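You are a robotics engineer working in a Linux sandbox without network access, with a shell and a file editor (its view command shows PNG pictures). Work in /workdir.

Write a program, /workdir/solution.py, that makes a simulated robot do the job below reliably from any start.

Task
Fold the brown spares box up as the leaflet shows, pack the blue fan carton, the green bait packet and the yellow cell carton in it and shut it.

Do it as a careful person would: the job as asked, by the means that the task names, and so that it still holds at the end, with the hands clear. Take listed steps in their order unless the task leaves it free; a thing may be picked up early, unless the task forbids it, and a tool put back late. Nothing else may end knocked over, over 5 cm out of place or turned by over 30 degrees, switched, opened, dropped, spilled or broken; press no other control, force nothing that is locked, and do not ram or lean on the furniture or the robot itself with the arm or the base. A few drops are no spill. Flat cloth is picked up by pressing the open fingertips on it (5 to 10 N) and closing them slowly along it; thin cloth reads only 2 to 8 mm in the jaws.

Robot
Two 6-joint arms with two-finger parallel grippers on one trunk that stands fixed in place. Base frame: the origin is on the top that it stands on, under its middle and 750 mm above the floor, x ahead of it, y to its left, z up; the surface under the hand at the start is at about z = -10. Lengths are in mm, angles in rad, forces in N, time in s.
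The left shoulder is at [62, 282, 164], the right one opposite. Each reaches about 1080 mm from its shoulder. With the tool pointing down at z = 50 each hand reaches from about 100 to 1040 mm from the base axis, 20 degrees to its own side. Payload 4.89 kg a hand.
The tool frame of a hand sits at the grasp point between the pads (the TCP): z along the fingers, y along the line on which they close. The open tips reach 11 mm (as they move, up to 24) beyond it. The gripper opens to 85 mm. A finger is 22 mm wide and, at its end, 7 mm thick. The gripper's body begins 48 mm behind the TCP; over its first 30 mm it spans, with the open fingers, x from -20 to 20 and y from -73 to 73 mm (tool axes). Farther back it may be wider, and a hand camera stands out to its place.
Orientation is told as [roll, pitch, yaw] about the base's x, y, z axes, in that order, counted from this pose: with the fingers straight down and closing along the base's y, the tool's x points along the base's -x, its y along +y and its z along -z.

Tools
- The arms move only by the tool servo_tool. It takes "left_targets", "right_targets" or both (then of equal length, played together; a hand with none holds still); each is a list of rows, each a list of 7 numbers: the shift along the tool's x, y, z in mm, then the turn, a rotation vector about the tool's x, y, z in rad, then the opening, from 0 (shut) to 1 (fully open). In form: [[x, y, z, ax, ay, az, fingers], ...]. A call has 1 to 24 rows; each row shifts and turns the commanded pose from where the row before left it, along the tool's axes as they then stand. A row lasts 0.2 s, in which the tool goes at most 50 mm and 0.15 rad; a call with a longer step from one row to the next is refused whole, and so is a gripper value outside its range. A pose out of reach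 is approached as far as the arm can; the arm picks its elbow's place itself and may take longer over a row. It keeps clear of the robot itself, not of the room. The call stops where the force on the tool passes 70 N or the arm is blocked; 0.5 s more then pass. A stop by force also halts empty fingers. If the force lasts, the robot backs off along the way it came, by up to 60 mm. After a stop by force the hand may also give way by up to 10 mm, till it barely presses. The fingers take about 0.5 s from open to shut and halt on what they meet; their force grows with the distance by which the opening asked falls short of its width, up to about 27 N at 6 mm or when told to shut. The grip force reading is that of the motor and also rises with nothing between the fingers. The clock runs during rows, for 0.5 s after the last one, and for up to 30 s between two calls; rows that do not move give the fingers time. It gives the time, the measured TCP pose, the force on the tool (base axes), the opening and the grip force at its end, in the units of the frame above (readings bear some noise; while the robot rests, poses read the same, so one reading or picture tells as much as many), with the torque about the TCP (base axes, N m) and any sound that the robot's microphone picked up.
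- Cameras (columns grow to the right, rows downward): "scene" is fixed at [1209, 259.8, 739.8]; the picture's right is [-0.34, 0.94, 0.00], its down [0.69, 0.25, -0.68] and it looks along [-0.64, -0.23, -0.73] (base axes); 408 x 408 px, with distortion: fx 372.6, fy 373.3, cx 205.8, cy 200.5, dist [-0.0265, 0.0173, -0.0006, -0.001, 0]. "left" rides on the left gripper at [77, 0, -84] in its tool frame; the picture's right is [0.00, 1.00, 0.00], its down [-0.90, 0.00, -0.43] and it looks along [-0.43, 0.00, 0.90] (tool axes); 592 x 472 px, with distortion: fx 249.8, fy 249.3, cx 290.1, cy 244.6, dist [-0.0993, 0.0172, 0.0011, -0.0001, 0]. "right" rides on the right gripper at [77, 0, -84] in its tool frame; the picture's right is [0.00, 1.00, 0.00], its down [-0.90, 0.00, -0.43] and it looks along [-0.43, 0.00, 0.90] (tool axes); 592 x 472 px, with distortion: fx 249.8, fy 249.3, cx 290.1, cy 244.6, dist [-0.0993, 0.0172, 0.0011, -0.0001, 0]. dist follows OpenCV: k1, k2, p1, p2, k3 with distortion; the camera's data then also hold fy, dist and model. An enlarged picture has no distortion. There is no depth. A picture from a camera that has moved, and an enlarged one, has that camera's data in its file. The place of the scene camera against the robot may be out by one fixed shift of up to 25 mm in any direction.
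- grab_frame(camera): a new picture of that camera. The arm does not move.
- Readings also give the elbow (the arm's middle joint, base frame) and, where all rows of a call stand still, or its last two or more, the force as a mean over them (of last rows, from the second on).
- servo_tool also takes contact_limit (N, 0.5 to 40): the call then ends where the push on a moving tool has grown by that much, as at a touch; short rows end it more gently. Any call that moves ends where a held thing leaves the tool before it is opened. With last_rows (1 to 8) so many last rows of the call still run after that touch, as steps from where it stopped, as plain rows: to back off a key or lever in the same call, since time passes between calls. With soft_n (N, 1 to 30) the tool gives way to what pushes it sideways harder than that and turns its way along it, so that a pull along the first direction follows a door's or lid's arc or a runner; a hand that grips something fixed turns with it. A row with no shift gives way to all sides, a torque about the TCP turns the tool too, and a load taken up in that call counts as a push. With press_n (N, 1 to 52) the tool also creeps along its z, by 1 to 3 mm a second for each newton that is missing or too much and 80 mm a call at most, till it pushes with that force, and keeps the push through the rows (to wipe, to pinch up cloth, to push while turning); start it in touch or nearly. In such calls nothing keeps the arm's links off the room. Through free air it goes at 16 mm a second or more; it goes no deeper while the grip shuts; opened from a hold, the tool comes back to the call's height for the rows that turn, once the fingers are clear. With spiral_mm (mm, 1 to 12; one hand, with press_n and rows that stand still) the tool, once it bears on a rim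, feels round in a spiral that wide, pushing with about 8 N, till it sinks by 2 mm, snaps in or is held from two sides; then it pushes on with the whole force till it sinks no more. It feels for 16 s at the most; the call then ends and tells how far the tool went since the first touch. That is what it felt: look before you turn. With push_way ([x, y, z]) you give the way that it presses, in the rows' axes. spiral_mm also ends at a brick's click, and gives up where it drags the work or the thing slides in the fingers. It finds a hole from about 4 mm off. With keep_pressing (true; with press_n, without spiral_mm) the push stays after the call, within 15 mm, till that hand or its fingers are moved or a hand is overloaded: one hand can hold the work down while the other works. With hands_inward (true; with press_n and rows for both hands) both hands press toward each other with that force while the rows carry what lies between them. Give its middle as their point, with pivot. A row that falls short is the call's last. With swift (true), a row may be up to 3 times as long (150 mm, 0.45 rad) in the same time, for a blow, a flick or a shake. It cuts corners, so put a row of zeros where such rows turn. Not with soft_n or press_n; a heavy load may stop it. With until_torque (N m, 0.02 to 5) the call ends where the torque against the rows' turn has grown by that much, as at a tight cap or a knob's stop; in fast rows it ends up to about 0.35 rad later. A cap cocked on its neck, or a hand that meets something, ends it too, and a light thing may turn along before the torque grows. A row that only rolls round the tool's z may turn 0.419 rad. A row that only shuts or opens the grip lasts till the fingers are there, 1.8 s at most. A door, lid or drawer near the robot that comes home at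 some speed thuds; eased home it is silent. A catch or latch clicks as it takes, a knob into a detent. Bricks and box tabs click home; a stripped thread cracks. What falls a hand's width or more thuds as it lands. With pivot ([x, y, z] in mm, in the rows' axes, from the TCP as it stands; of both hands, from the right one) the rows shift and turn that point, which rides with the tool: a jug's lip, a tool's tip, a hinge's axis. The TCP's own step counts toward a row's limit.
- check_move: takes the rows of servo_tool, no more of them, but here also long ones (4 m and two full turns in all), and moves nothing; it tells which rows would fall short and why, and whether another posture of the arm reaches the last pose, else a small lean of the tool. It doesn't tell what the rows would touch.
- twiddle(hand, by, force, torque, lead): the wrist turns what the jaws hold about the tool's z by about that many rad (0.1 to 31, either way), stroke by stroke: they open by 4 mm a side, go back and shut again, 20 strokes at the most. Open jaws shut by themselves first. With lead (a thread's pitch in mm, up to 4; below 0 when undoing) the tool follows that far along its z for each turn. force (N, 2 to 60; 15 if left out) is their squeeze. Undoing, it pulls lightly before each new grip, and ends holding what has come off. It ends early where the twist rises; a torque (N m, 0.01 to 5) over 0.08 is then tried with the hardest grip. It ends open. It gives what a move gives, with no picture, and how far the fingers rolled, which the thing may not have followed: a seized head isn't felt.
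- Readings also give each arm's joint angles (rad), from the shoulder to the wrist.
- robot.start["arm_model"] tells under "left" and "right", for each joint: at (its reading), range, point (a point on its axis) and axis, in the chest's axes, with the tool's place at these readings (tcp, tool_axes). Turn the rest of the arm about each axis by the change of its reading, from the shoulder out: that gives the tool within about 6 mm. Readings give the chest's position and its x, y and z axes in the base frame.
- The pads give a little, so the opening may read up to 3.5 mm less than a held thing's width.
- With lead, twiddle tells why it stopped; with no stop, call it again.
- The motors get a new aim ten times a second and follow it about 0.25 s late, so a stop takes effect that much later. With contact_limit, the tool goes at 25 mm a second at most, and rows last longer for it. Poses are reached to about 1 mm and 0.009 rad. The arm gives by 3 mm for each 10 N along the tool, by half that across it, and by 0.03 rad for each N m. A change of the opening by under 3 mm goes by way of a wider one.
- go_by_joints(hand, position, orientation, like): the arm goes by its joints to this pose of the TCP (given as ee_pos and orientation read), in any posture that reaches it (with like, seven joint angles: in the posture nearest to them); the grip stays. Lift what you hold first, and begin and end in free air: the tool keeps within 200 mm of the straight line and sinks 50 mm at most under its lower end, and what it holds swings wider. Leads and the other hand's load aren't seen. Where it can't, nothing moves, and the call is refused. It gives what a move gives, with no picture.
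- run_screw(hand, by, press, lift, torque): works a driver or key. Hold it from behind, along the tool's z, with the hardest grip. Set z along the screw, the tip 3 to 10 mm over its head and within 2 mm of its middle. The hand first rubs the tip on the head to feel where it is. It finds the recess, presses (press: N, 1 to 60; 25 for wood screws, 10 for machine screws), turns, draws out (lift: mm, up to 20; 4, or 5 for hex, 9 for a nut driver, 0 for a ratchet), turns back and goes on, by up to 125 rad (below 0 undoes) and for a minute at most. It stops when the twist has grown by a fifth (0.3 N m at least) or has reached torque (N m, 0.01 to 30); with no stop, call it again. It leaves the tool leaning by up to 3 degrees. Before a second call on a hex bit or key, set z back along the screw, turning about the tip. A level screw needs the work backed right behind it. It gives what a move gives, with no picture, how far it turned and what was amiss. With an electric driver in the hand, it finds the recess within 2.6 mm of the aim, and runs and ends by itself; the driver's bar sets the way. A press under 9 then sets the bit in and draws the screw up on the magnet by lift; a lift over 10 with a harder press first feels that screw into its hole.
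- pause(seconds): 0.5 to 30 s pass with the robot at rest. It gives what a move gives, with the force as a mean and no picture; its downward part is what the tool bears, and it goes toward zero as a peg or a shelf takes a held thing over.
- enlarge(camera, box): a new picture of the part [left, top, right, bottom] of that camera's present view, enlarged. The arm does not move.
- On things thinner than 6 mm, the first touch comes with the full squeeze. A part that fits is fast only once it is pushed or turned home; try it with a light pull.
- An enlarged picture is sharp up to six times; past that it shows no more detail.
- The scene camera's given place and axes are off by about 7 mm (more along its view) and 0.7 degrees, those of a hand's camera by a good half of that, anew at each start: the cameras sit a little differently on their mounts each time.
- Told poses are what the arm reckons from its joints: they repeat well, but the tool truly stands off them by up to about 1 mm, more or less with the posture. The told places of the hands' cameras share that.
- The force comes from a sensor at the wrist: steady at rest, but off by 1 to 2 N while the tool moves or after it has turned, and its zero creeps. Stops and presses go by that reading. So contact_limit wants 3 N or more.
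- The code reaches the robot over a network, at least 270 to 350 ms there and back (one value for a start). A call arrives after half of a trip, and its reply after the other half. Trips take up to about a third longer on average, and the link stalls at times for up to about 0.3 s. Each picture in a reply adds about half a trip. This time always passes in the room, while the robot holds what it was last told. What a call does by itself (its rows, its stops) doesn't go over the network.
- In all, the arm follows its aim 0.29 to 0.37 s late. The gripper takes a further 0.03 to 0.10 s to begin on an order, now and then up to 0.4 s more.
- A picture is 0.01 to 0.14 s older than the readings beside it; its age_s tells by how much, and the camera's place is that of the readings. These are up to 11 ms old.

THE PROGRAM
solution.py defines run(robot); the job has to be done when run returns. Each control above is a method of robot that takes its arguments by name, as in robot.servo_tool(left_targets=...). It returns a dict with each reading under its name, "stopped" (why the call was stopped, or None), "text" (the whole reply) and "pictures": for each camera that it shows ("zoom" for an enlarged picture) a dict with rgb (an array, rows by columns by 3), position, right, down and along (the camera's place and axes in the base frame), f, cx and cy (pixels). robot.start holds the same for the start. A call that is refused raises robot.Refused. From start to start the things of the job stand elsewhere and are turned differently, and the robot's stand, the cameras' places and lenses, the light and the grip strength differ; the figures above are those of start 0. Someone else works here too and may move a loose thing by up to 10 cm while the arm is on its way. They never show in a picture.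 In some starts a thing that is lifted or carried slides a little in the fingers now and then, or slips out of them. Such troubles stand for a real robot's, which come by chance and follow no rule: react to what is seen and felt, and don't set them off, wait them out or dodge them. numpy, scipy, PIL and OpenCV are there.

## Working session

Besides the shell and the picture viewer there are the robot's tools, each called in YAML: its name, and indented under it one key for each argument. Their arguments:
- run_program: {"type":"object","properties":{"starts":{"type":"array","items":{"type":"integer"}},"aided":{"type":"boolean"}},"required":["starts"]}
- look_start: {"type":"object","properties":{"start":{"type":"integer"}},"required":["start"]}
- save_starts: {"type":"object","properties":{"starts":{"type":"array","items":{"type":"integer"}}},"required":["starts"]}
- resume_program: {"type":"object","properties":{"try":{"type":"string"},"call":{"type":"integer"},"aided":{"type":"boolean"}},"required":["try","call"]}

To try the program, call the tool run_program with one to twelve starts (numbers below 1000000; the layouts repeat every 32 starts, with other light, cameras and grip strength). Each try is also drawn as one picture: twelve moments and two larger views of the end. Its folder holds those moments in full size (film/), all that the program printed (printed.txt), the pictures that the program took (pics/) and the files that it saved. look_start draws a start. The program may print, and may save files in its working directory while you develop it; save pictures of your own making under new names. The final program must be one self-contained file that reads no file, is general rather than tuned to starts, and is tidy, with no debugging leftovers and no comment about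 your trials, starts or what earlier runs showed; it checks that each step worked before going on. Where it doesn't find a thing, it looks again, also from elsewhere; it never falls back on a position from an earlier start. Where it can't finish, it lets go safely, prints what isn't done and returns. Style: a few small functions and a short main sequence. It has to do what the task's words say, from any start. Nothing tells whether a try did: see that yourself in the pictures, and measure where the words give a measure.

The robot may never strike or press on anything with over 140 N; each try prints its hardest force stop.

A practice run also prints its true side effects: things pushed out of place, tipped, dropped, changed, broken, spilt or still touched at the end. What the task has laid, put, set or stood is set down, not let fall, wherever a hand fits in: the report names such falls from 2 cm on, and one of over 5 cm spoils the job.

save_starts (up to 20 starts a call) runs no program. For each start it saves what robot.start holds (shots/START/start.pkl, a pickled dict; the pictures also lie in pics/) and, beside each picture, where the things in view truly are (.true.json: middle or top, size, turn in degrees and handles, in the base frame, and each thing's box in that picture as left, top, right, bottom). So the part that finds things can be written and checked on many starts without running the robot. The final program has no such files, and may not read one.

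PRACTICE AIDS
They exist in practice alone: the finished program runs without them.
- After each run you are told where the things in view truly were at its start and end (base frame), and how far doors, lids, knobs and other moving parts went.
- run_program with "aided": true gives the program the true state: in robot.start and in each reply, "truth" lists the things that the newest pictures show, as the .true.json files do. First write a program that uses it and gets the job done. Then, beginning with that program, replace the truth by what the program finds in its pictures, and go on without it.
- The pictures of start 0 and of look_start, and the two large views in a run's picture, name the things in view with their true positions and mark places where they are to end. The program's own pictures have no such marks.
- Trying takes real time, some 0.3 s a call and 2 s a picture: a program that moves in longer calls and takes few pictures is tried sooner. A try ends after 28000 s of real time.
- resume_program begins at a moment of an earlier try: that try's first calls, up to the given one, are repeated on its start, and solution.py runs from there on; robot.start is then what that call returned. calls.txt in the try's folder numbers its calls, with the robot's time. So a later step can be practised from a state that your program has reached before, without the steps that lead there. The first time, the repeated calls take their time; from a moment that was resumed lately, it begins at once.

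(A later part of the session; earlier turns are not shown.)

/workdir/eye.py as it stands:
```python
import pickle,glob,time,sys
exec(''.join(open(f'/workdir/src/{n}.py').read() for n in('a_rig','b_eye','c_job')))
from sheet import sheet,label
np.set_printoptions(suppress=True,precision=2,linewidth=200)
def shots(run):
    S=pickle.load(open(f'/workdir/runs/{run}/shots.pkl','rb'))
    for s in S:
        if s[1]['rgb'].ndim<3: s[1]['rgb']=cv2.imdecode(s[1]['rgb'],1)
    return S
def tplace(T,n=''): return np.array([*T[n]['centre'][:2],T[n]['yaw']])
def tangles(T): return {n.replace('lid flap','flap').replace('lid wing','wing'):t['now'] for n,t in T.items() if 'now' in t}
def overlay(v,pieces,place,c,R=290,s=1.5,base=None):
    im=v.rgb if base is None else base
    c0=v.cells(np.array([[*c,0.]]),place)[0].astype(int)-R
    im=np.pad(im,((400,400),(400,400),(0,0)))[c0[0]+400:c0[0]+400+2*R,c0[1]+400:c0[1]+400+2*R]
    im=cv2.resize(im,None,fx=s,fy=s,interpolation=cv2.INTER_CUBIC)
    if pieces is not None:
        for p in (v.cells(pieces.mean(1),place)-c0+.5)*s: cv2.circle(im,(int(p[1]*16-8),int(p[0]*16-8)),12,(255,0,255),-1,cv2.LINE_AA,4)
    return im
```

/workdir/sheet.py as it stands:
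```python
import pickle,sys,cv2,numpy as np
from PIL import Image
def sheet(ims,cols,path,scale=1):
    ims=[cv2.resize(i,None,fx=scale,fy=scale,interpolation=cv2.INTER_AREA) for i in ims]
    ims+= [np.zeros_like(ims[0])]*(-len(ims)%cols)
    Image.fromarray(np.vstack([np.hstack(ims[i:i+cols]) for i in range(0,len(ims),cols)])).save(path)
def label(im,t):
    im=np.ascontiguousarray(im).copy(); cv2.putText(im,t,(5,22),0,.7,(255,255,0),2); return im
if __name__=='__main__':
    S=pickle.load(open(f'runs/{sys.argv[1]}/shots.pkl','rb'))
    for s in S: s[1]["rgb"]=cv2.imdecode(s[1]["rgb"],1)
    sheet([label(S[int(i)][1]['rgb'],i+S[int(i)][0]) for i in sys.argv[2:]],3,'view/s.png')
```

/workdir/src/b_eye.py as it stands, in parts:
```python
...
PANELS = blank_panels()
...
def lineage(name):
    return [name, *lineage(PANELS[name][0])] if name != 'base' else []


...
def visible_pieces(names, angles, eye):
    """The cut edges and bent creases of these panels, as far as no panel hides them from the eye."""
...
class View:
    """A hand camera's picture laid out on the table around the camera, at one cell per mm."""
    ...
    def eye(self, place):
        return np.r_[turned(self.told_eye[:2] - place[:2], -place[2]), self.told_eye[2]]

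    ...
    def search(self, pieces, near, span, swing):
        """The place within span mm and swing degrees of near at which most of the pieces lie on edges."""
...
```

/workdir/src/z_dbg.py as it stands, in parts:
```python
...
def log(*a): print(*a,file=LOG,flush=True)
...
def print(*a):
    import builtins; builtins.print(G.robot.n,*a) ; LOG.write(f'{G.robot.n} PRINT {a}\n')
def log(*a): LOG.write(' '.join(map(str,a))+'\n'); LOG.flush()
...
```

run_program:
  starts: [3,4,8,17,18,30,21,11]
  aided: true

```text
start 3: the program ran to its end; ended at 1207 s after 373 calls; force stops 0; side effects: none; picture: runs/050_start3/film.png
truly, at the start (base frame, mm): brown spares box middle [811.0, 56.0, -8.0], turned -172.0 degrees; blue fan carton middle [309.0, 42.0, 11.0], turned -141.0 degrees; brown spares box inside top [811.0, 54.0, -7.0], turned -172.0 degrees; green bait packet middle [366.0, -21.0, 11.0], turned -137.0 degrees; yellow cell carton middle [424.0, -83.0, 12.0], turned -134.0 degrees; box leaflet middle [782.0, -357.0, 123.0], turned -168.0 degrees; brown spares box right lid wing middle [742.0, -121.0, -8.0], turned to 0.0 degrees (shut 90.0, open 0.0); brown spares box right front ear middle [695.0, 127.0, -8.0], turned to -0.0 degrees (shut 90.0, open 0.0); brown spares box right back ear middle [720.0, -42.0, -8.0], turned to 0.0 degrees (shut 90.0, open 0.0); brown spares box lid flap middle [845.0, -179.0, -8.0], turned to 0.0 degrees (shut 90.0, open 0.0); brown spares box inner wall middle [791.0, 190.0, -8.0], turned to 0.0 degrees (shut 90.0, open 0.0); brown spares box lid middle [834.0, -105.0, -8.0], turned to -0.0 degrees (shut 90.0, open 0.0); brown spares box right side middle [708.0, 41.0, -8.0], turned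 to -0.0 degrees (shut 90.0, open 0.0); brown spares box wall top middle [795.0, 165.0, -8.0], turned to -0.0 degrees (shut 90.0, open 0.0); brown spares box front wall middle [799.0, 140.0, -8.0], turned to -0.0 degrees (shut 90.0, open 0.0); brown spares box back wall middle [823.0, -27.0, -8.0], turned to -0.0 degrees (shut 90.0, open 0.0)
truly, at the end (base frame, mm): brown spares box middle [756.0, 191.0, -8.0], turned -19.0 degrees; blue fan carton middle [722.0, 195.0, 2.0], turned -109.0 degrees; brown spares box inside top [756.0, 192.0, -7.0], turned -19.0 degrees; green bait packet middle [793.0, 210.0, 2.0], turned -111.0 degrees; yellow cell carton middle [786.0, 164.0, 3.0], turned -110.0 degrees; brown spares box left lid wing middle [704.0, 272.0, 79.0], turned to 94.0 degrees (shut 90.0, open 0.0); brown spares box lid flap middle [780.0, 258.0, 151.0], turned to -48.2 degrees (shut 90.0, open 0.0); brown spares box lid middle [781.0, 262.0, 81.0], turned to 54.2 degrees (shut 90.0, open 0.0); brown spares box left back ear middle [722.0, 264.0, 14.0], turned to 89.0 degrees (shut 90.0, open 0.0); brown spares box left side middle [679.0, 217.0, 14.0], turned to 89.8 degrees (shut 90.0, open 0.0); brown spares box back wall middle [781.0, 262.0, 9.0], turned to 50.5 degrees (shut 90.0, open 0.0); brown spares box right lid wing middle [847.0, 222.0, 79.0], turned to 94.3 degrees (shut 90.0, open 0.0); brown spares box wall top middle [737.0, 135.0, 37.0], turned to 85.0 degrees (shut 90.0, open 0.0); brown spares box inner wall middle [738.0, 139.0, 15.0], turned to 94.1 degrees (shut 90.0, open 0.0); brown spares box right back ear middle [828.0, 227.0, 14.0], turned to 88.9 degrees (shut 90.0, open 0.0); brown spares box front wall middle [736.0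, 132.0, 14.0], turned to 89.4 degrees (shut 90.0, open 0.0)
truly, parts that move: brown spares box right lid wing turns from 90 (shut) to 0 (open) degrees: 0 at the start, 0 to 166.1 on the way, 94.3 at the end; brown spares box right front ear turns from 90 (shut) to 0 (open) degrees: -0 at the start, -39.3 to 135.2 on the way, 89.6 at the end; brown spares box right back ear turns from 90 (shut) to 0 (open) degrees: 0 at the start, -39.2 to 157.1 on the way, 88.9 at the end; brown spares box lid flap turns from 90 (shut) to 0 (open) degrees: 0 at the start, -83.6 to 67.7 on the way, -48.2 at the end; brown spares box inner wall turns from 90 (shut) to 0 (open) degrees: 0 at the start, -1.4 to 109 on the way, 94.1 at the end; brown spares box lid turns from 90 (shut) to 0 (open) degrees: -0 at the start, -1.8 to 94.8 on the way, 54.2 at the end; brown spares box right side turns from 90 (shut) to 0 (open) degrees: -0 at the start, -0 to 149.3 on the way, 89.6 at the end; brown spares box wall top turns from 90 (shut) to 0 (open) degrees: -0 at the start, -0 to 98 on the way, 85 at the end
183 Could not fold the lid's wings and flap: a move fell short: out of reach.
230 Could not raise the back wall: the back wall is stuck.
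340 Could not shut the lid: the lid does not stay shut.
368 Could not shut the lid: the lid does not stay shut.
373 Not done: shut the lid

start 4: the program ran to its end; ended at 680 s after 211 calls; force stops 1, the hardest at 95 N; side effects: none; picture: runs/050_start4/film.png
truly, at the start (base frame, mm): brown spares box middle [792.0, 39.0, -8.0], turned 38.0 degrees; blue fan carton middle [444.0, 2.0, 11.0], turned 86.0 degrees; brown spares box inside top [791.0, 41.0, -7.0], turned 38.0 degrees; green bait packet middle [359.0, 4.0, 11.0], turned 89.0 degrees; yellow cell carton middle [274.0, 5.0, 12.0], turned 92.0 degrees; box leaflet middle [646.0, -302.0, 123.0], turned 162.0 degrees; brown spares box left front ear middle [764.0, -93.0, -8.0], turned to -0.0 degrees (shut 90.0, open 0.0); brown spares box lid flap middle [646.0, 227.0, -8.0], turned to 0.0 degrees (shut 90.0, open 0.0); brown spares box left side middle [710.0, -25.0, -8.0], turned to -0.0 degrees (shut 90.0, open 0.0); brown spares box lid middle [692.0, 168.0, -8.0], turned to -0.0 degrees (shut 90.0, open 0.0); brown spares box left lid wing middle [617.0, 113.0, -8.0], turned to 0.0 degrees (shut 90.0, open 0.0); brown spares box right lid wing middle [764.0, 228.0, -8.0], turned to 0.0 degrees (shut 90.0, open 0.0); brown spares box inner wall middle [876.0, -68.0, -8.0], turned to 0.0 degrees (shut 90.0, open 0.0); brown spares box wall top middle [860.0, -47.0, -8.0], turned to -0.0 degrees (shut 90.0, open 0.0); brown spares box left back ear middle [659.0, 41.0, -8.0], turned to 0.0 degrees (shut 90.0, open 0.0); brown spares box front wall middle [844.0, -27.0, -8.0], turned to -0.0 degrees (shut 90.0, open 0.0)
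truly, at the end (base frame, mm): brown spares box middle [753.0, 59.0, -8.0], turned -24.0 degrees; blue fan carton middle [444.0, 2.0, 11.0], turned 86.0 degrees; brown spares box inside top [754.0, 60.0, -7.0], turned -24.0 degrees; green bait packet middle [359.0, 4.0, 11.0], turned 89.0 degrees; yellow cell carton middle [274.0, 5.0, 12.0], turned 92.0 degrees; brown spares box left lid wing middle [754.0, 241.0, 8.0], turned to 97.7 degrees (shut 90.0, open 0.0); brown spares box left back ear middle [726.0, 134.0, 14.0], turned to 92.8 degrees (shut 90.0, open 0.0); brown spares box left side middle [679.0, 93.0, 14.0], turned to 90.0 degrees (shut 90.0, open 0.0); brown spares box lid flap middle [852.0, 275.0, -8.0], turned to 0.1 degrees (shut 90.0, open 0.0); brown spares box lid middle [821.0, 208.0, -8.0], turned to -0.1 degrees (shut 90.0, open 0.0); brown spares box back wall middle [788.0, 136.0, -8.0], turned to -0.0 degrees (shut 90.0, open 0.0)
truly, parts that move: brown spares box left front ear turns from 90 (shut) to 0 (open) degrees: -0 at the start, -52.6 to 136.9 on the way, 89.6 at the end; brown spares box lid flap turns from 90 (shut) to 0 (open) degrees: 0 at the start, 0 to 0.1 on the way, 0.1 at the end; brown spares box left side turns from 90 (shut) to 0 (open) degrees: -0 at the start, -0 to 152.7 on the way, 90 at the end; brown spares box lid turns from 90 (shut) to 0 (open) degrees: -0 at the start, -0.6 to 0.3 on the way, -0.1 at the end; brown spares box left lid wing turns from 90 (shut) to 0 (open) degrees: 0 at the start, 0 to 163.9 on the way, 97.7 at the end; brown spares box right lid wing turns from 90 (shut) to 0 (open) degrees: 0 at the start, 0 to 164.3 on the way, 98 at the end; brown spares box inner wall turns from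 90 (shut) to 0 (open) degrees: 0 at the start, 0 to 108.5 on the way, 84.9 at the end; brown spares box wall top turns from 90 (shut) to 0 (open) degrees: -0 at the start, -0 to 98.3 on the way, 94.2 at the end
200 Could not raise the back wall: the wall is not between the fingers.
206 Could not raise the back wall: a move fell short: stopped in row 15 (right hand): the force on the tool passed its limit at 95 N (the readings are from after the stop); the commanded pose is now the measured one.
211 Not done: raise the back wall; pack the three things; shut the lid

start 8: the program ran to its end; ended at 278 s after 91 calls; force stops 0; side effects: none; picture: runs/050_start8/film.png
truly, at the start (base frame, mm): brown spares box middle [839.0, -50.0, -8.0], turned 29.0 degrees; blue fan carton middle [384.0, 54.0, 11.0], turned -89.0 degrees; brown spares box inside top [838.0, -49.0, -7.0], turned 29.0 degrees; green bait packet middle [468.0, 60.0, 11.0], turned -86.0 degrees; yellow cell carton middle [553.0, 66.0, 12.0], turned -82.0 degrees; narrow parts board middle [468.0, 60.0, -4.0], turned -86.0 degrees; brown spares box lid flap middle [722.0, 157.0, -8.0], turned to 0.0 degrees (shut 90.0, open 0.0); brown spares box left lid wing middle [676.0, 49.0, -8.0], turned to 0.0 degrees (shut 90.0, open 0.0); box leaflet middle [781.0, -366.0, 123.0], turned -162.0 degrees; brown spares box left side middle [748.0, -101.0, -8.0], turned to -0.0 degrees (shut 90.0, open 0.0); brown spares box left back ear middle [707.0, -28.0, -8.0], turned to 0.0 degrees (shut 90.0, open 0.0); brown spares box lid middle [759.0, 92.0, -8.0], turned to -0.0 degrees (shut 90.0, open 0.0); brown spares box left front ear middle [790.0, -177.0, -8.0], turned to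 -0.0 degrees (shut 90.0, open 0.0)
truly, at the end (base frame, mm): brown spares box middle [813.0, 117.0, -8.0], turned 30.0 degrees; blue fan carton middle [384.0, 54.0, 11.0], turned -89.0 degrees; brown spares box inside top [812.0, 119.0, -7.0], turned 30.0 degrees; green bait packet middle [468.0, 60.0, 11.0], turned -86.0 degrees; yellow cell carton middle [553.0, 66.0, 12.0], turned -82.0 degrees; brown spares box right side middle [883.0, 158.0, 14.0], turned to 91.2 degrees (shut 90.0, open 0.0); brown spares box right back ear middle [853.0, 234.0, 14.0], turned to -28.7 degrees (shut 90.0, open 0.0); brown spares box right front ear middle [936.0, 92.0, 14.0], turned to -28.7 degrees (shut 90.0, open 0.0); brown spares box back wall middle [771.0, 191.0, -8.0], turned to 0.1 degrees (shut 90.0, open 0.0); brown spares box front wall middle [855.0, 44.0, -8.0], turned to 0.1 degrees (shut 90.0, open 0.0); brown spares box right lid wing middle [811.0, 308.0, -8.0], turned to 0.0 degrees (shut 90.0, open 0.0); brown spares box wall top middle [867.0, 22.0, -8.0], turned to -0.0 degrees (shut 90.0, open 0.0); brown spares box inner wall middle [880.0, 0.0, -8.0], turned to -0.0 degrees (shut 90.0, open 0.0); brown spares box lid middle [731.0, 259.0, -8.0], turned to -0.2 degrees (shut 90.0, open 0.0); brown spares box left side middle [722.0, 66.0, -8.0], turned to 0.3 degrees (shut 90.0, open 0.0); brown spares box left back ear middle [681.0, 138.0, -8.0], turned to 0.3 degrees (shut 90.0, open 0.0)
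truly, parts that move: brown spares box lid flap turns from 90 (shut) to 0 (open) degrees: 0 at the start, 0 to 0 on the way, -0 at the end; brown spares box left lid wing turns from 90 (shut) to 0 (open) degrees: 0 at the start, 0 to 0.1 on the way, 0.1 at the end; brown spares box left side turns from 90 (shut) to 0 (open) degrees: -0 at the start, -0 to 0.3 on the way, 0.3 at the end; brown spares box left back ear turns from 90 (shut) to 0 (open) degrees: 0 at the start, 0 to 0.3 on the way, 0.3 at the end; brown spares box lid turns from 90 (shut) to 0 (open) degrees: -0 at the start, -0.3 to -0 on the way, -0.2 at the end; brown spares box left front ear turns from 90 (shut) to 0 (open) degrees: -0 at the start, -0 to 0.3 on the way, 0.3 at the end; brown spares box back wall turns from 90 (shut) to 0 (open) degrees: -0 at the start, -0 to 0.2 on the way, 0.1 at the end; brown spares box right lid wing turns from 90 (shut) to 0 (open) degrees: 0 at the start, 0 to 0 on the way, 0 at the end
26 Could not bring the flat box within reach: the box is not found again.
66 Could not fold up the first side: a move fell short: out of reach.
86 Could not fold up the first side: a move fell short: out of reach.
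91 Not done: fold up the first side; turn the box by that side; fold up the second side and turn in the back ears; turn in the front ears and lock the front wall over them; set the back ears square, clear of the back wall; fold the lid's wings and flap; raise the back wall; pack the three things; shut the lid

start 17: the program ran to its end; ended at 933 s after 301 calls; force stops 0; side effects: none; picture: runs/050_start17/film.png
truly, at the start (base frame, mm): brown spares box middle [696.0, 58.0, -8.0], turned 23.0 degrees; blue fan carton middle [469.0, -35.0, 11.0], turned 89.0 degrees; brown spares box inside top [695.0, 59.0, -7.0], turned 23.0 degrees; green bait packet middle [384.0, -39.0, 11.0], turned 93.0 degrees; yellow cell carton middle [300.0, -43.0, 12.0], turned 96.0 degrees; brown spares box lid flap middle [605.0, 277.0, -8.0], turned to -0.0 degrees (shut 90.0, open 0.0); brown spares box lid middle [633.0, 209.0, -8.0], turned to -0.0 degrees (shut 90.0, open 0.0); box leaflet middle [641.0, -366.0, 123.0], turned -168.0 degrees; brown spares box right lid wing middle [719.0, 247.0, -8.0], turned to 0.0 degrees (shut 90.0, open 0.0); brown spares box left lid wing middle [546.0, 175.0, -8.0], turned to 0.0 degrees (shut 90.0, open 0.0); brown spares box left front ear middle [633.0, -62.0, -8.0], turned to -0.0 degrees (shut 90.0, open 0.0); brown spares box back wall middle [664.0, 136.0, -8.0], turned to -0.0 degrees (shut 90.0, open 0.0); brown spares box right back ear middle [760.0, 175.0, -8.0], turned to 0.0 degrees (shut 90.0, open 0.0); narrow parts board middle [384.0, -39.0, -4.0], turned 93.0 degrees; brown spares box left side middle [600.0, 18.0, -8.0], turned to -0.0 degrees (shut 90.0, open 0.0); brown spares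 box left back ear middle [568.0, 95.0, -8.0], turned to 0.0 degrees (shut 90.0, open 0.0)
truly, at the end (base frame, mm): brown spares box middle [728.0, 128.0, -8.0], turned -20.0 degrees; blue fan carton middle [691.0, 125.0, 2.0], turned 70.0 degrees; brown spares box inside top [729.0, 130.0, -7.0], turned -20.0 degrees; green bait packet middle [767.0, 150.0, 2.0], turned 70.0 degrees; yellow cell carton middle [757.0, 100.0, 3.0], turned 69.0 degrees; brown spares box wall top middle [708.0, 73.0, 37.0], turned to 86.4 degrees (shut 90.0, open 0.0); brown spares box back wall middle [750.0, 187.0, 14.0], turned to 87.2 degrees (shut 90.0, open 0.0); brown spares box lid middle [730.0, 135.0, 37.0], turned to 92.4 degrees (shut 90.0, open 0.0); brown spares box front wall middle [707.0, 70.0, 14.0], turned to 89.4 degrees (shut 90.0, open 0.0); brown spares box lid flap middle [711.0, 81.0, 19.0], turned to 87.0 degrees (shut 90.0, open 0.0); brown spares box left back ear middle [695.0, 202.0, 14.0], turned to 89.4 degrees (shut 90.0, open 0.0); brown spares box right back ear middle [801.0, 164.0, 14.0], turned to 89.3 degrees (shut 90.0, open 0.0); brown spares box inner wall middle [709.0, 77.0, 15.0], turned to 92.7 degrees (shut 90.0, open 0.0); brown spares box left lid wing middle [659.0, 158.0, 21.0], turned to 96.5 degrees (shut 90.0, open 0.0); brown spares box right lid wing middle [800.0, 106.0, 21.0], turned to 96.2 degrees (shut 90.0, open 0.0); brown spares box left side middle [651.0, 156.0, 14.0], turned to 89.8 degrees (shut 90.0, open 0.0)
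truly, parts that move: brown spares box lid flap turns from 90 (shut) to 0 (open) degrees: -0 at the start, -0 to 104.8 on the way, 87 at the end; brown spares box lid turns from 90 (shut) to 0 (open) degrees: -0 at the start, -0.5 to 92.5 on the way, 92.4 at the end; brown spares box right lid wing turns from 90 (shut) to 0 (open) degrees: 0 at the start, 0 to 163.1 on the way, 96.2 at the end; brown spares box left lid wing turns from 90 (shut) to 0 (open) degrees: 0 at the start, 0 to 163.2 on the way, 96.5 at the end; brown spares box left front ear turns from 90 (shut) to 0 (open) degrees: -0 at the start, -50.3 to 136.5 on the way, 89.6 at the end; brown spares box back wall turns from 90 (shut) to 0 (open) degrees: -0 at the start, -0.3 to 90.6 on the way, 87.2 at the end; brown spares box right back ear turns from 90 (shut) to 0 (open) degrees: 0 at the start, -31.1 to 157.6 on the way, 89.3 at the end; brown spares box left side turns from 90 (shut) to 0 (open) degrees: -0 at the start, -0 to 152.1 on the way, 89.8 at the end
301 The box is folded, packed and shut.

start 18: the program ran to its end; ended at 750 s after 227 calls; force stops 0; side effects: none; picture: runs/050_start18/film.png
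truly, at the start (base frame, mm): brown spares box middle [798.0, 29.0, -8.0], turned -151.0 degrees; blue fan carton middle [473.0, 50.0, 11.0], turned 168.0 degrees; brown spares box inside top [798.0, 27.0, -7.0], turned -151.0 degrees; green bait packet middle [460.0, -34.0, 11.0], turned 171.0 degrees; yellow cell carton middle [446.0, -118.0, 12.0], turned 174.0 degrees; box leaflet middle [634.0, -366.0, 123.0], turned 179.0 degrees; brown spares box inner wall middle [731.0, 147.0, -8.0], turned to 0.0 degrees (shut 90.0, open 0.0); brown spares box wall top middle [744.0, 125.0, -8.0], turned to -0.0 degrees (shut 90.0, open 0.0); brown spares box right lid wing middle [798.0, -162.0, -8.0], turned to 0.0 degrees (shut 90.0, open 0.0); brown spares box front wall middle [756.0, 102.0, -8.0], turned to -0.0 degrees (shut 90.0, open 0.0); brown spares box right back ear middle [748.0, -95.0, -8.0], turned to 0.0 degrees (shut 90.0, open 0.0); brown spares box left front ear middle [846.0, 155.0, -8.0], turned to -0.0 degrees (shut 90.0, open 0.0); brown spares box right front ear middle [664.0, 53.0, -8.0], turned to -0.0 degrees (shut 90.0, open 0.0); brown spares box right side middle [707.0, -22.0, -8.0], turned to -0.0 degrees (shut 90.0, open 0.0); brown spares box lid middle [878.0, -113.0, -8.0], turned to -0.0 degrees (shut 90.0, open 0.0); brown spares box lid flap middle [914.0, -178.0, -8.0], turned to 0.0 degrees (shut 90.0, open 0.0)
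truly, at the end (base frame, mm): brown spares box middle [731.0, 129.0, -8.0], turned -20.0 degrees; blue fan carton middle [473.0, 50.0, 11.0], turned 168.0 degrees; brown spares box inside top [731.0, 131.0, -7.0], turned -20.0 degrees; green bait packet middle [460.0, -34.0, 11.0], turned 171.0 degrees; yellow cell carton middle [446.0, -118.0, 12.0], turned 174.0 degrees; brown spares box left lid wing middle [716.0, 310.0, 14.0], turned to 97.9 degrees (shut 90.0, open 0.0); brown spares box left back ear middle [697.0, 202.0, 14.0], turned to 92.1 degrees (shut 90.0, open 0.0); brown spares box left side middle [654.0, 157.0, 14.0], turned to 89.9 degrees (shut 90.0, open 0.0); brown spares box lid flap middle [810.0, 352.0, 7.0], turned to 19.1 degrees (shut 90.0, open 0.0); brown spares box lid middle [786.0, 283.0, -2.0], turned to -1.8 degrees (shut 90.0, open 0.0); box leaflet middle [634.0, -366.0, 123.0], turned 179.0 degrees; brown spares box back wall middle [759.0, 208.0, -7.0], turned to 4.6 degrees (shut 90.0, open 0.0); brown spares box right lid wing middle [857.0, 259.0, 14.0], turned to 97.9 degrees (shut 90.0, open 0.0); brown spares box right back ear middle [803.0, 164.0, 14.0], turned to 92.1 degrees (shut 90.0, open 0.0); brown spares box wall top middle [711.0, 74.0, 36.0], turned to 92.4 degrees (shut 90.0, open 0.0); brown spares box inner wall middle [712.0, 78.0, 14.0], turned to 86.7 degrees (shut 90.0, open 0.0)
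truly, parts that move: brown spares box inner wall turns from 90 (shut) to 0 (open) degrees: 0 at the start, -1.2 to 109.5 on the way, 86.7 at the end; brown spares box wall top turns from 90 (shut) to 0 (open) degrees: -0 at the start, -0 to 98.1 on the way, 92.4 at the end; brown spares box right lid wing turns from 90 (shut) to 0 (open) degrees: 0 at the start, 0 to 164.3 on the way, 97.9 at the end; brown spares box front wall turns from 90 (shut) to 0 (open) degrees: -0 at the start, -0.1 to 90.7 on the way, 89.4 at the end; brown spares box right back ear turns from 90 (shut) to 0 (open) degrees: 0 at the start, -34.2 to 157.7 on the way, 92.1 at the end; brown spares box left front ear turns from 90 (shut) to 0 (open) degrees: -0 at the start, -35.6 to 137.8 on the way, 89.6 at the end; brown spares box right front ear turns from 90 (shut) to 0 (open) degrees: -0 at the start, -34.2 to 135.5 on the way, 89.6 at the end; brown spares box right side turns from 90 (shut) to 0 (open) degrees: -0 at the start, -0 to 148.1 on the way, 89.9 at the end
208 Could not raise the back wall: the wall is not between the fingers.
221 Could not raise the back wall: the back wall is stuck.
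227 Not done: raise the back wall; pack the three things; shut the lid

start 30: the program ran to its end; ended at 720 s after 221 calls; force stops 0; side effects: none; picture: runs/050_start30/film.png
truly, at the start (base frame, mm): brown spares box middle [750.0, -50.0, -8.0], turned -17.0 degrees; blue fan carton middle [437.0, 0.0, 11.0], turned 1.0 degrees; brown spares box inside top [751.0, -48.0, -7.0], turned -17.0 degrees; green bait packet middle [431.0, 85.0, 11.0], turned 4.0 degrees; yellow cell carton middle [425.0, 170.0, 12.0], turned 8.0 degrees; box leaflet middle [697.0, -368.0, 123.0], turned -169.0 degrees; brown spares box inner wall middle [711.0, -179.0, -8.0], turned to 0.0 degrees (shut 90.0, open 0.0); brown spares box wall top middle [718.0, -155.0, -8.0], turned to -0.0 degrees (shut 90.0, open 0.0); brown spares box front wall middle [726.0, -130.0, -8.0], turned to -0.0 degrees (shut 90.0, open 0.0); brown spares box left front ear middle [625.0, -102.0, -8.0], turned to -0.0 degrees (shut 90.0, open 0.0); brown spares box right front ear middle [824.0, -163.0, -8.0], turned to -0.0 degrees (shut 90.0, open 0.0); narrow parts board middle [431.0, 85.0, -4.0], turned 4.0 degrees; brown spares box left side middle [651.0, -19.0, -8.0], turned to -0.0 degrees (shut 90.0, open 0.0); brown spares box left lid wing middle [709.0, 136.0, -8.0], turned to 0.0 degrees (shut 90.0, open 0.0); brown spares box right side middle [850.0, -80.0, -8.0], turned to -0.0 degrees (shut 90.0, open 0.0); brown spares box left back ear middle [675.0, 61.0, -8.0], turned to 0.0 degrees (shut 90.0, open 0.0)
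truly, at the end (base frame, mm): brown spares box middle [726.0, 14.0, -8.0], turned -20.0 degrees; blue fan carton middle [437.0, 0.0, 11.0], turned 1.0 degrees; brown spares box inside top [726.0, 16.0, -7.0], turned -20.0 degrees; green bait packet middle [431.0, 85.0, 11.0], turned 4.0 degrees; yellow cell carton middle [425.0, 170.0, 12.0], turned 8.0 degrees; brown spares box left lid wing middle [711.0, 195.0, 8.0], turned to 97.7 degrees (shut 90.0, open 0.0); brown spares box lid flap middle [806.0, 238.0, -8.0], turned to 0.1 degrees (shut 90.0, open 0.0); brown spares box lid middle [781.0, 168.0, -8.0], turned to -0.0 degrees (shut 90.0, open 0.0); brown spares box left back ear middle [692.0, 87.0, 14.0], turned to 91.2 degrees (shut 90.0, open 0.0); box leaflet middle [697.0, -368.0, 123.0], turned -169.0 degrees; narrow parts board middle [431.0, 85.0, -4.0], turned 4.0 degrees; brown spares box left side middle [649.0, 41.0, 14.0], turned to 89.9 degrees (shut 90.0, open 0.0); brown spares box back wall middle [754.0, 93.0, -8.0], turned to -0.2 degrees (shut 90.0, open 0.0)
truly, parts that move: brown spares box inner wall turns from 90 (shut) to 0 (open) degrees: 0 at the start, -1.4 to 108.7 on the way, 86 at the end; brown spares box wall top turns from 90 (shut) to 0 (open) degrees: -0 at the start, -0 to 98.6 on the way, 93 at the end; brown spares box front wall turns from 90 (shut) to 0 (open) degrees: -0 at the start, -0.1 to 90.6 on the way, 89.4 at the end; brown spares box left front ear turns from 90 (shut) to 0 (open) degrees: -0 at the start, -46.8 to 136.2 on the way, 89.6 at the end; brown spares box right front ear turns from 90 (shut) to 0 (open) degrees: -0 at the start, -32.7 to 136 on the way, 89.6 at the end; brown spares box left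 side turns from 90 (shut) to 0 (open) degrees: -0 at the start, -0 to 151.1 on the way, 89.9 at the end; brown spares box left lid wing turns from 90 (shut) to 0 (open) degrees: 0 at the start, 0 to 163.7 on the way, 97.7 at the end; brown spares box right side turns from 90 (shut) to 0 (open) degrees: -0 at the start, -0 to 147.7 on the way, 89.9 at the end
26 Could not bring the flat box within reach: the box is not found again.
209 Could not raise the back wall: the wall is not between the fingers.
216 Could not raise the back wall: the wall is not between the fingers.
221 Not done: raise the back wall; pack the three things; shut the lid

start 21: the program ran to its end; ended at 977 s after 317 calls; force stops 0; side effects: none; picture: runs/050_start21/film.png
truly, at the start (base frame, mm): brown spares box middle [775.0, 29.0, -8.0], turned -122.0 degrees; blue fan carton middle [555.0, 61.0, 11.0], turned 88.0 degrees; brown spares box inside top [776.0, 28.0, -7.0], turned -122.0 degrees; green bait packet middle [470.0, 59.0, 11.0], turned 92.0 degrees; yellow cell carton middle [385.0, 56.0, 12.0], turned 95.0 degrees; box leaflet middle [654.0, -268.0, 123.0], turned 179.0 degrees; brown spares box inner wall middle [659.0, 100.0, -8.0], turned to 0.0 degrees (shut 90.0, open 0.0); narrow parts board middle [470.0, 59.0, -4.0], turned 92.0 degrees; brown spares box wall top middle [681.0, 87.0, -8.0], turned to -0.0 degrees (shut 90.0, open 0.0); brown spares box left front ear middle [755.0, 163.0, -8.0], turned to -0.0 degrees (shut 90.0, open 0.0); brown spares box front wall middle [703.0, 73.0, -8.0], turned to -0.0 degrees (shut 90.0, open 0.0); brown spares box right front ear middle [646.0, -14.0, -8.0], turned to -0.0 degrees (shut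 90.0, open 0.0); brown spares box left side middle [829.0, 117.0, -8.0], turned to -0.0 degrees (shut 90.0, open 0.0); brown spares box right side middle [720.0, -60.0, -8.0], turned to -0.0 degrees (shut 90.0, open 0.0); brown spares box right back ear middle [791.0, -104.0, -8.0], turned to 0.0 degrees (shut 90.0, open 0.0); brown spares box right lid wing middle [866.0, -138.0, -8.0], turned to 0.0 degrees (shut 90.0, open 0.0)
truly, at the end (base frame, mm): brown spares box middle [729.0, 126.0, -8.0], turned -20.0 degrees; blue fan carton middle [691.0, 130.0, 2.0], turned 69.0 degrees; brown spares box inside top [729.0, 128.0, -7.0], turned -20.0 degrees; green bait packet middle [766.0, 148.0, 2.0], turned 70.0 degrees; yellow cell carton middle [758.0, 100.0, 3.0], turned 70.0 degrees; brown spares box wall top middle [709.0, 71.0, 37.0], turned to 85.8 degrees (shut 90.0, open 0.0); brown spares box back wall middle [750.0, 185.0, 14.0], turned to 87.2 degrees (shut 90.0, open 0.0); brown spares box lid middle [731.0, 133.0, 37.0], turned to 92.4 degrees (shut 90.0, open 0.0); brown spares box lid flap middle [712.0, 78.0, 19.0], turned to 85.6 degrees (shut 90.0, open 0.0); brown spares box front wall middle [708.0, 68.0, 14.0], turned to 89.4 degrees (shut 90.0, open 0.0); brown spares box left back ear middle [695.0, 200.0, 14.0], turned to 89.4 degrees (shut 90.0, open 0.0); brown spares box inner wall middle [710.0, 74.0, 15.0], turned to 94.7 degrees (shut 90.0, open 0.0); brown spares box right back ear middle [801.0, 162.0, 14.0], turned to 89.4 degrees (shut 90.0, open 0.0); brown spares box left lid wing middle [660.0, 155.0, 21.0], turned to 97.6 degrees (shut 90.0, open 0.0); brown spares box right lid wing middle [801.0, 105.0, 21.0], turned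 to 97.8 degrees (shut 90.0, open 0.0); brown spares box left side middle [652.0, 154.0, 14.0], turned to 89.8 degrees (shut 90.0, open 0.0)
truly, parts that move: brown spares box inner wall turns from 90 (shut) to 0 (open) degrees: 0 at the start, 0 to 108.9 on the way, 94.7 at the end; brown spares box wall top turns from 90 (shut) to 0 (open) degrees: -0 at the start, -0 to 97.3 on the way, 85.8 at the end; brown spares box left front ear turns from 90 (shut) to 0 (open) degrees: -0 at the start, -40.8 to 134 on the way, 89.6 at the end; brown spares box front wall turns from 90 (shut) to 0 (open) degrees: -0 at the start, -0.1 to 90.5 on the way, 89.4 at the end; brown spares box right front ear turns from 90 (shut) to 0 (open) degrees: -0 at the start, -56.9 to 134.4 on the way, 89.6 at the end; brown spares box left side turns from 90 (shut) to 0 (open) degrees: -0 at the start, -0 to 149.7 on the way, 89.8 at the end; brown spares box right side turns from 90 (shut) to 0 (open) degrees: -0 at the start, -0 to 154 on the way, 89.9 at the end; brown spares box right back ear turns from 90 (shut) to 0 (open) degrees: 0 at the start, -56.9 to 157.9 on the way, 89.4 at the end
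75 Could not fold up the second side and turn in the back ears: a move fell short: out of reach.
317 The box is folded, packed and shut.

start 11: the program ran to its end; ended at 951 s after 321 calls; force stops 0; side effects: none; picture: runs/050_start11/film.png
truly, at the start (base frame, mm): brown spares box middle [738.0, 49.0, -8.0], turned 121.0 degrees; blue fan carton middle [417.0, 53.0, 11.0], turned 160.0 degrees; brown spares box inside top [737.0, 48.0, -7.0], turned 121.0 degrees; green bait packet middle [393.0, -28.0, 11.0], turned 163.0 degrees; yellow cell carton middle [369.0, -110.0, 12.0], turned 167.0 degrees; brown spares box right back ear middle [613.0, 95.0, -8.0], turned to 0.0 degrees (shut 90.0, open 0.0); brown spares box right lid wing middle [548.0, 45.0, -8.0], turned to 0.0 degrees (shut 90.0, open 0.0); brown spares box right side middle [685.0, 138.0, -8.0], turned to -0.0 degrees (shut 90.0, open 0.0); brown spares box left lid wing middle [643.0, -116.0, -8.0], turned to 0.0 degrees (shut 90.0, open 0.0); box leaflet middle [848.0, -272.0, 123.0], turned -162.0 degrees; brown spares box right front ear middle [760.0, 182.0, -8.0], turned to -0.0 degrees (shut 90.0, open 0.0); brown spares box lid flap middle [534.0, -72.0, -8.0], turned to 0.0 degrees (shut 90.0, open 0.0); brown spares box back wall middle [666.0, 6.0, -8.0], turned to -0.0 degrees (shut 90.0, open 0.0); brown spares box lid middle [598.0, -35.0, -8.0], turned to -0.0 degrees (shut 90.0, open 0.0); narrow parts board middle [393.0, -28.0, -4.0], turned 163.0 degrees; brown spares box left back ear middle [719.0, -83.0, -8.0], turned to 0.0 degrees (shut 90.0, open 0.0)
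truly, at the end (base frame, mm): brown spares box middle [727.0, 127.0, -8.0], turned -19.0 degrees; blue fan carton middle [689.0, 128.0, 2.0], turned 161.0 degrees; brown spares box inside top [727.0, 128.0, -7.0], turned -19.0 degrees; green bait packet middle [766.0, 148.0, 2.0], turned 71.0 degrees; yellow cell carton middle [756.0, 100.0, 3.0], turned 71.0 degrees; brown spares box wall top middle [708.0, 71.0, 37.0], turned to 86.1 degrees (shut 90.0, open 0.0); brown spares box back wall middle [747.0, 186.0, 14.0], turned to 87.2 degrees (shut 90.0, open 0.0); brown spares box lid middle [729.0, 133.0, 37.0], turned to 92.4 degrees (shut 90.0, open 0.0); brown spares box lid flap middle [710.0, 79.0, 19.0], turned to 85.6 degrees (shut 90.0, open 0.0); brown spares box front wall middle [707.0, 68.0, 14.0], turned to 89.4 degrees (shut 90.0, open 0.0); brown spares box inner wall middle [709.0, 74.0, 15.0], turned to 94.5 degrees (shut 90.0, open 0.0); brown spares box left back ear middle [692.0, 200.0, 14.0], turned to 89.4 degrees (shut 90.0, open 0.0); brown spares box right back ear middle [799.0, 164.0, 14.0], turned to 89.4 degrees (shut 90.0, open 0.0); brown spares box left lid wing middle [657.0, 155.0, 21.0], turned to 96.4 degrees (shut 90.0, open 0.0); brown spares box right lid wing middle [799.0, 106.0, 21.0], turned to 96.5 degrees (shut 90.0, open 0.0); brown spares box left side middle [649.0, 153.0, 14.0], turned to 89.9 degrees (shut 90.0, open 0.0)
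truly, parts that move: brown spares box right back ear turns from 90 (shut) to 0 (open) degrees: 0 at the start, -48.3 to 158.9 on the way, 89.4 at the end; brown spares box right lid wing turns from 90 (shut) to 0 (open) degrees: 0 at the start, 0 to 163.2 on the way, 96.5 at the end; brown spares box right side turns from 90 (shut) to 0 (open) degrees: -0 at the start, -0 to 151.5 on the way, 89.8 at the end; brown spares box left lid wing turns from 90 (shut) to 0 (open) degrees: 0 at the start, 0 to 163.1 on the way, 96.4 at the end; brown spares box right front ear turns from 90 (shut) to 0 (open) degrees: -0 at the start, -48.3 to 135.2 on the way, 89.6 at the end; brown spares box lid flap turns from 90 (shut) to 0 (open) degrees: 0 at the start, 0 to 105.9 on the way, 85.6 at the end; brown spares box back wall turns from 90 (shut) to 0 (open) degrees: -0 at the start, -0.3 to 90.6 on the way, 87.2 at the end; brown spares box lid turns from 90 (shut) to 0 (open) degrees: -0 at the start, -0.4 to 92.4 on the way, 92.4 at the end
321 The box is folded, packed and shut.
```

```bash
cd /workdir; for s in 3 4 8 17 18 30 21 11; do echo "== $s $(grep END runs/050_start$s/log.txt | cut -c1-10)"; grep SURVEY runs/050_start$s/log.txt | sed 's/  */ /g' | cut -d']' -f2-; grep BEND runs/050_start$s/log.txt | awk '{printf "%s:%s/%d ", $(NF-3), $(NF-2), $NF}'; echo; grep LOOK runs/050_start$s/log.txt | python -c "
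import sys,re,numpy as np
for l in sys.stdin:
    e=np.array(re.search(r'err \[(.*)\]',l)[1].split(),float); q=list(map(float,l.split(' q ')[1].split()))
    print(f'{l.split()[0]}:{np.hypot(*e[:2]):.0f}/{max(q or [0])*100:.0f}'+'*'*(len(q)//2-1),end=' ')
print()"; done
```

```text
== 3 51 BEND le
82 BEND ri
90 BEND ri
98 BEND le
113 BEND r
121 BEND l
157 BEND r
166 BEND l
203 BEND r
211 BEND l
221 BEND f
340 BEND l
368 BEND l
END 1617 {
 err [-1.8 0.7 0.1] q 0.36 [-1.9 -2.9 -0.2 -0.5 -0.1 0.1]
 err [-0.9 0.5 -0.3] q 0.32 [ 4.5 2.4 11.4 -0. -0.1 -0.3]
side:105/87 side:105/88 ear:89/60 ear:89/60 ear:83/78 ear:83/78 ear:95/92 ear:97/93 wing:109/99 wing:97/97 flap:61/0 lid:129/55 lid:119/54 
22:2/40 30:2/42 43:2/30 51:2/26 55:3/42 68:2/39 74:1/31 82:1/24 90:1/23 98:2/22 105:1/30 113:1/29 121:1/30 147:1/27 157:2/26 166:2/26 171:1/37 176:7/21 183:8/0 190:2/35 195:8/20 203:13/16 211:16/20 221:15/23 227:1/24 242:2/24 262:1/26 280:1/26 298:0/25 316:2/25 340:7/20 368:1/25 
== 4 45 BEND ri
77 BEND le
85 BEND ri
93 BEND le
108 BEND r
116 BEND l
152 BEND r
161 BEND l
179 BEND r
187 BEND l
197 BEND f
END 1081 {
 err [ 0.2 0.6 -0.1] q 0.34 [ 1.2 -1.1 3.4 -0.1 0.1 0.2]
 err [-0.3 -0.3 0.5] q 0.3 [-1.2 -2.8 5.5 -0.1 -0.1 -0.5]
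side:101/87 side:87/90 ear:89/61 ear:89/61 ear:91/79 ear:97/79 ear:97/92 ear:101/93 wing:111/98 wing:109/97 flap:85/0 
22:1/40 35:1/33 45:1/29 49:1/40 63:0/40 69:1/30 77:0/23 85:0/25 93:0/25 100:1/30 108:1/33 116:1/31 142:2/33 152:1/26 161:1/27 166:1/37 171:1/22 179:9/20 187:18/20 197:30/21 
== 8 END 362 {'
 err [0.6 1. 0.3] q 0.34 [-0.7 0.9 14.4 -0. 0.1 -0.1]
 err [ 1.1 -0.5 -0.5] q 0.3 [-0.9 1.4 14.2 0.1 0.1 0.1]
 err [ 0.6 -1.1 -0.4] q 0.26 [-0.5 1. -0.1 0. 0.2 -0. ]

26:173/8** 58:1/29 66:3/0 78:1/26 86:1/0 
== 17 45 BEND ri
77 BEND le
85 BEND ri
93 BEND le
108 BEND r
116 BEND l
153 BEND r
162 BEND l
180 BEND r
188 BEND l
198 BEND f
301 BEND l
END 1394 {
 err [-0.4 -1.4 -0.7] q 0.27 [-1.7 1.6 -7.6 -0.1 0.3 -0. ]
 err [ 0.6 -1.8 0.1] q 0.27 [4.3 0.1 3.6 0.1 0.1 0.4]
side:103/87 side:87/89 ear:89/63 ear:89/62 ear:97/78 ear:83/78 ear:95/92 ear:95/91 wing:115/97 wing:99/97 flap:59/54 lid:87/92 
22:2/28 35:2/28 45:2/24 49:2/34 63:3/32 69:2/24 77:3/19 85:2/19 93:2/18 100:1/34 108:1/34 116:1/34 143:0/32 153:1/23 162:1/24 167:1/34 172:1/26 180:1/25 188:1/25 198:2/24 204:3/22 224:2/27 242:1/26 260:1/26 278:0/27 301:2/32 
== 18 53 BEND le
84 BEND ri
92 BEND ri
100 BEND l
115 BEND r
123 BEND l
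160 BEND r
169 BEND l
187 BEND r
195 BEND l
205 BEND f
END 1058 {
 err [-2. -0.9 0.4] q 0.3 [ 2.2 1.6 4.8 -0.1 -0. 0. ]
 err [-0.1 0.8 0.5] q 0.31 [-0.2 -0.3 -2.5 -0. 0.3 0.1]
side:99/87 side:107/87 ear:91/60 ear:89/60 ear:83/78 ear:83/79 ear:97/92 ear:97/92 wing:111/98 wing:95/98 flap:91/0 
22:2/34 30:1/36 43:1/28 53:1/26 57:1/37 70:2/36 76:1/29 84:2/23 92:2/22 100:2/21 107:1/32 115:0/31 123:0/32 150:1/30 160:0/23 169:1/23 174:1/32 179:2/17 187:14/18 195:30/17 205:34/19 218:1/20 
== 30 66 BEND le
84 BEND ri
92 BEND ri
100 BEND l
115 BEND r
123 BEND l
159 BEND r
168 BEND l
188 BEND r
196 BEND l
206 BEND f
END 1077 {
 err [-0. -0.4 0.1] q 0.36 [-1.8 -0.8 7.3 -0.5 -0.2 0.3]
 err [-0.4 -1.2 0.1] q 0.25 [-1.8 -1. 7.3 -0.5 -0.2 0.5]
 err [-0. -1. 0.4] q 0.15 [ 4.3 3.2 -0.9 -0.4 0.3 0.3]
side:107/89 side:109/87 ear:91/61 ear:91/61 ear:81/78 ear:81/78 ear:97/93 ear:97/91 wing:95/97 wing:101/97 flap:93/0 
26:182/9** 58:1/33 66:1/29 70:1/38 76:1/30 84:1/23 92:1/23 100:1/22 107:1/29 115:1/28 123:2/27 149:0/29 159:0/27 168:0/28 173:1/37 178:17/18 188:1/25* 196:18/21 206:35/18 
== 21 45 BEND le
94 BEND ri
102 BEND r
110 BEND l
125 BEND r
133 BEND l
169 BEND r
178 BEND l
196 BEND r
204 BEND l
214 BEND f
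317 BEND l
END 1478 {
 err [-1.9 -1.7 0.1] q 0.34 [ 2.3 -3.3 -0. -0.1 0.1 0.3]
 err [-1.7 -1. 0.3] q 0.33 [-0.5 2. -3. -0.3 0.1 -0.1]
side:101/88 side:89/91 ear:91/61 ear:89/62 ear:97/77 ear:91/77 ear:95/92 ear:97/92 wing:115/98 wing:109/98 flap:63/54 lid:87/92 
22:2/35 35:2/34 45:2/32 49:2/42 62:2/38 68:2/30 75:3/0 86:2/25 94:3/24 102:2/24 110:3/23 117:0/29 125:3/33 133:1/35 159:2/33 169:2/24 178:2/24 183:1/35 188:0/24 196:1/24 204:1/22 214:3/22 220:2/22 240:1/26 258:2/24 276:1/25 294:2/24 317:3/31 
== 11 43 BEND ri
75 BEND le
83 BEND ri
91 BEND le
106 BEND r
114 BEND l
150 BEND r
159 BEND l
177 BEND r
185 BEND l
195 BEND f
321 BEND l
END 1383 {
 err [ 1.3 -0.7 -0.4] q 0.33 [ 0.5 -1.9 -8.6 0.4 -0.1 -0.3]
 err [-0.5 -1. 0.5] q 0.32 [ 6.4 3. -1.3 -0.1 -0. -0.6]
side:93/89 side:89/89 ear:89/61 ear:89/60 ear:97/78 ear:97/78 ear:101/92 ear:93/89 wing:95/97 wing:101/97 flap:55/54 lid:87/92 
22:1/38 35:1/31 43:2/27 47:2/40 61:2/35 67:1/25 75:1/22 83:1/21 91:1/20 98:0/32 106:1/33 114:0/34 140:0/33 150:3/23 159:2/24 164:2/35 169:1/28 177:2/27 185:2/27 195:2/25 201:4/26 221:2/29 239:4/29 256:2/28 271:3/28 281:2/29 298:2/27 321:2/32 
```

```bash
cd /workdir && cat > sm.py <<'E'
"""sm.py RUN: summary of looks and bends"""
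import sys,re,glob,numpy as np
for d in sorted(glob.glob(f'runs/{sys.argv[1]}*')):
    L=open(d+'/log.txt').read().split('\n'); o=[];b=[]
    for l in L:
        if ' LOOK ' in l or ' SURVEY ' in l:
            e=np.array(re.search(r'err \[(.*?)\]',l)[1].split(),float); q=list(map(float,l.split(' q ')[1].split('[')[0].split()))
            if np.hypot(*e[:2])>3 or abs(e[2])>1.5 or max(q or [0])<.19 or len(q)>2: o.append(f'{l.split()[0]}:{e[0]:.0f},{e[1]:.0f},{e[2]:.0f}/{max(q or [0])*100:.0f}'+'*'*(len(q)//2-1))
        if ' BEND ' in l: w=l.split(); b.append(f"{w[-4][0]}{w[-3]}/{w[-1].split('.')[0]}".replace('/None',''))
    print(d[5:],'|',*o,'|',*b)
E
cat > ov.py <<'E'
"""ov.py RUN:idx ... overlays of the steady pieces at the true (or assumed) place"""
from eye import *
ims=[]
for a in sys.argv[1:]:
    run,i=a.split(':'); S=shots(run); tag,p,T,t=[s for s in S if s[1]['n']==int(i)][0]
    v=View(p,p['mount']); A=p['angles']; pl=tplace(T) if T else p['place']
    steady=[n for n in PANELS if all(A.get(k,0) in(0,90) for k in lineage(n))]
    ims.append(label(overlay(v,visible_pieces(steady,A,v.eye(pl)),pl,(0,80),R=240,s=1.1),a))
sheet(ims,3,'view/s.png')
E
python ov.py 050_start18:174 050_start18:179 050_start18:187 050_start30:178 050_start3:221 050_start30:50; grep SURVEY runs/050_start30/log.txt | cut -c1-20; grep LOOK runs/050_start18/log.txt | tail -6
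```

```text
14 SURVEY [750.  -50
45 SURVEY [729.6 128
52 SURVEY [730.  129
174 LOOK 25 [728.8  19.4 -19.7] err [-0.2 -0.6  0.3] q 0.32 0.32
179 LOOK 26 [730.5  18.9 -19.2] err [ 1.5 -1.1  0.8] q 0.17 0.16
187 LOOK 27 [735.   31.2 -18.2] err [ 6.  12.2  0.8] q 0.14 0.18
195 LOOK 28 [741.8  46.3 -21.6] err [12.8 27.3 -1.6] q 0.13 0.17
205 LOOK 29 [742.4  50.3 -22.2] err [13.4 31.3 -2.2] q 0.19 0.18
218 LOOK 30 [732.1 129.4 -20.3] err [ 1.1 -0.6 -0.3] q 0.2 0.2
```

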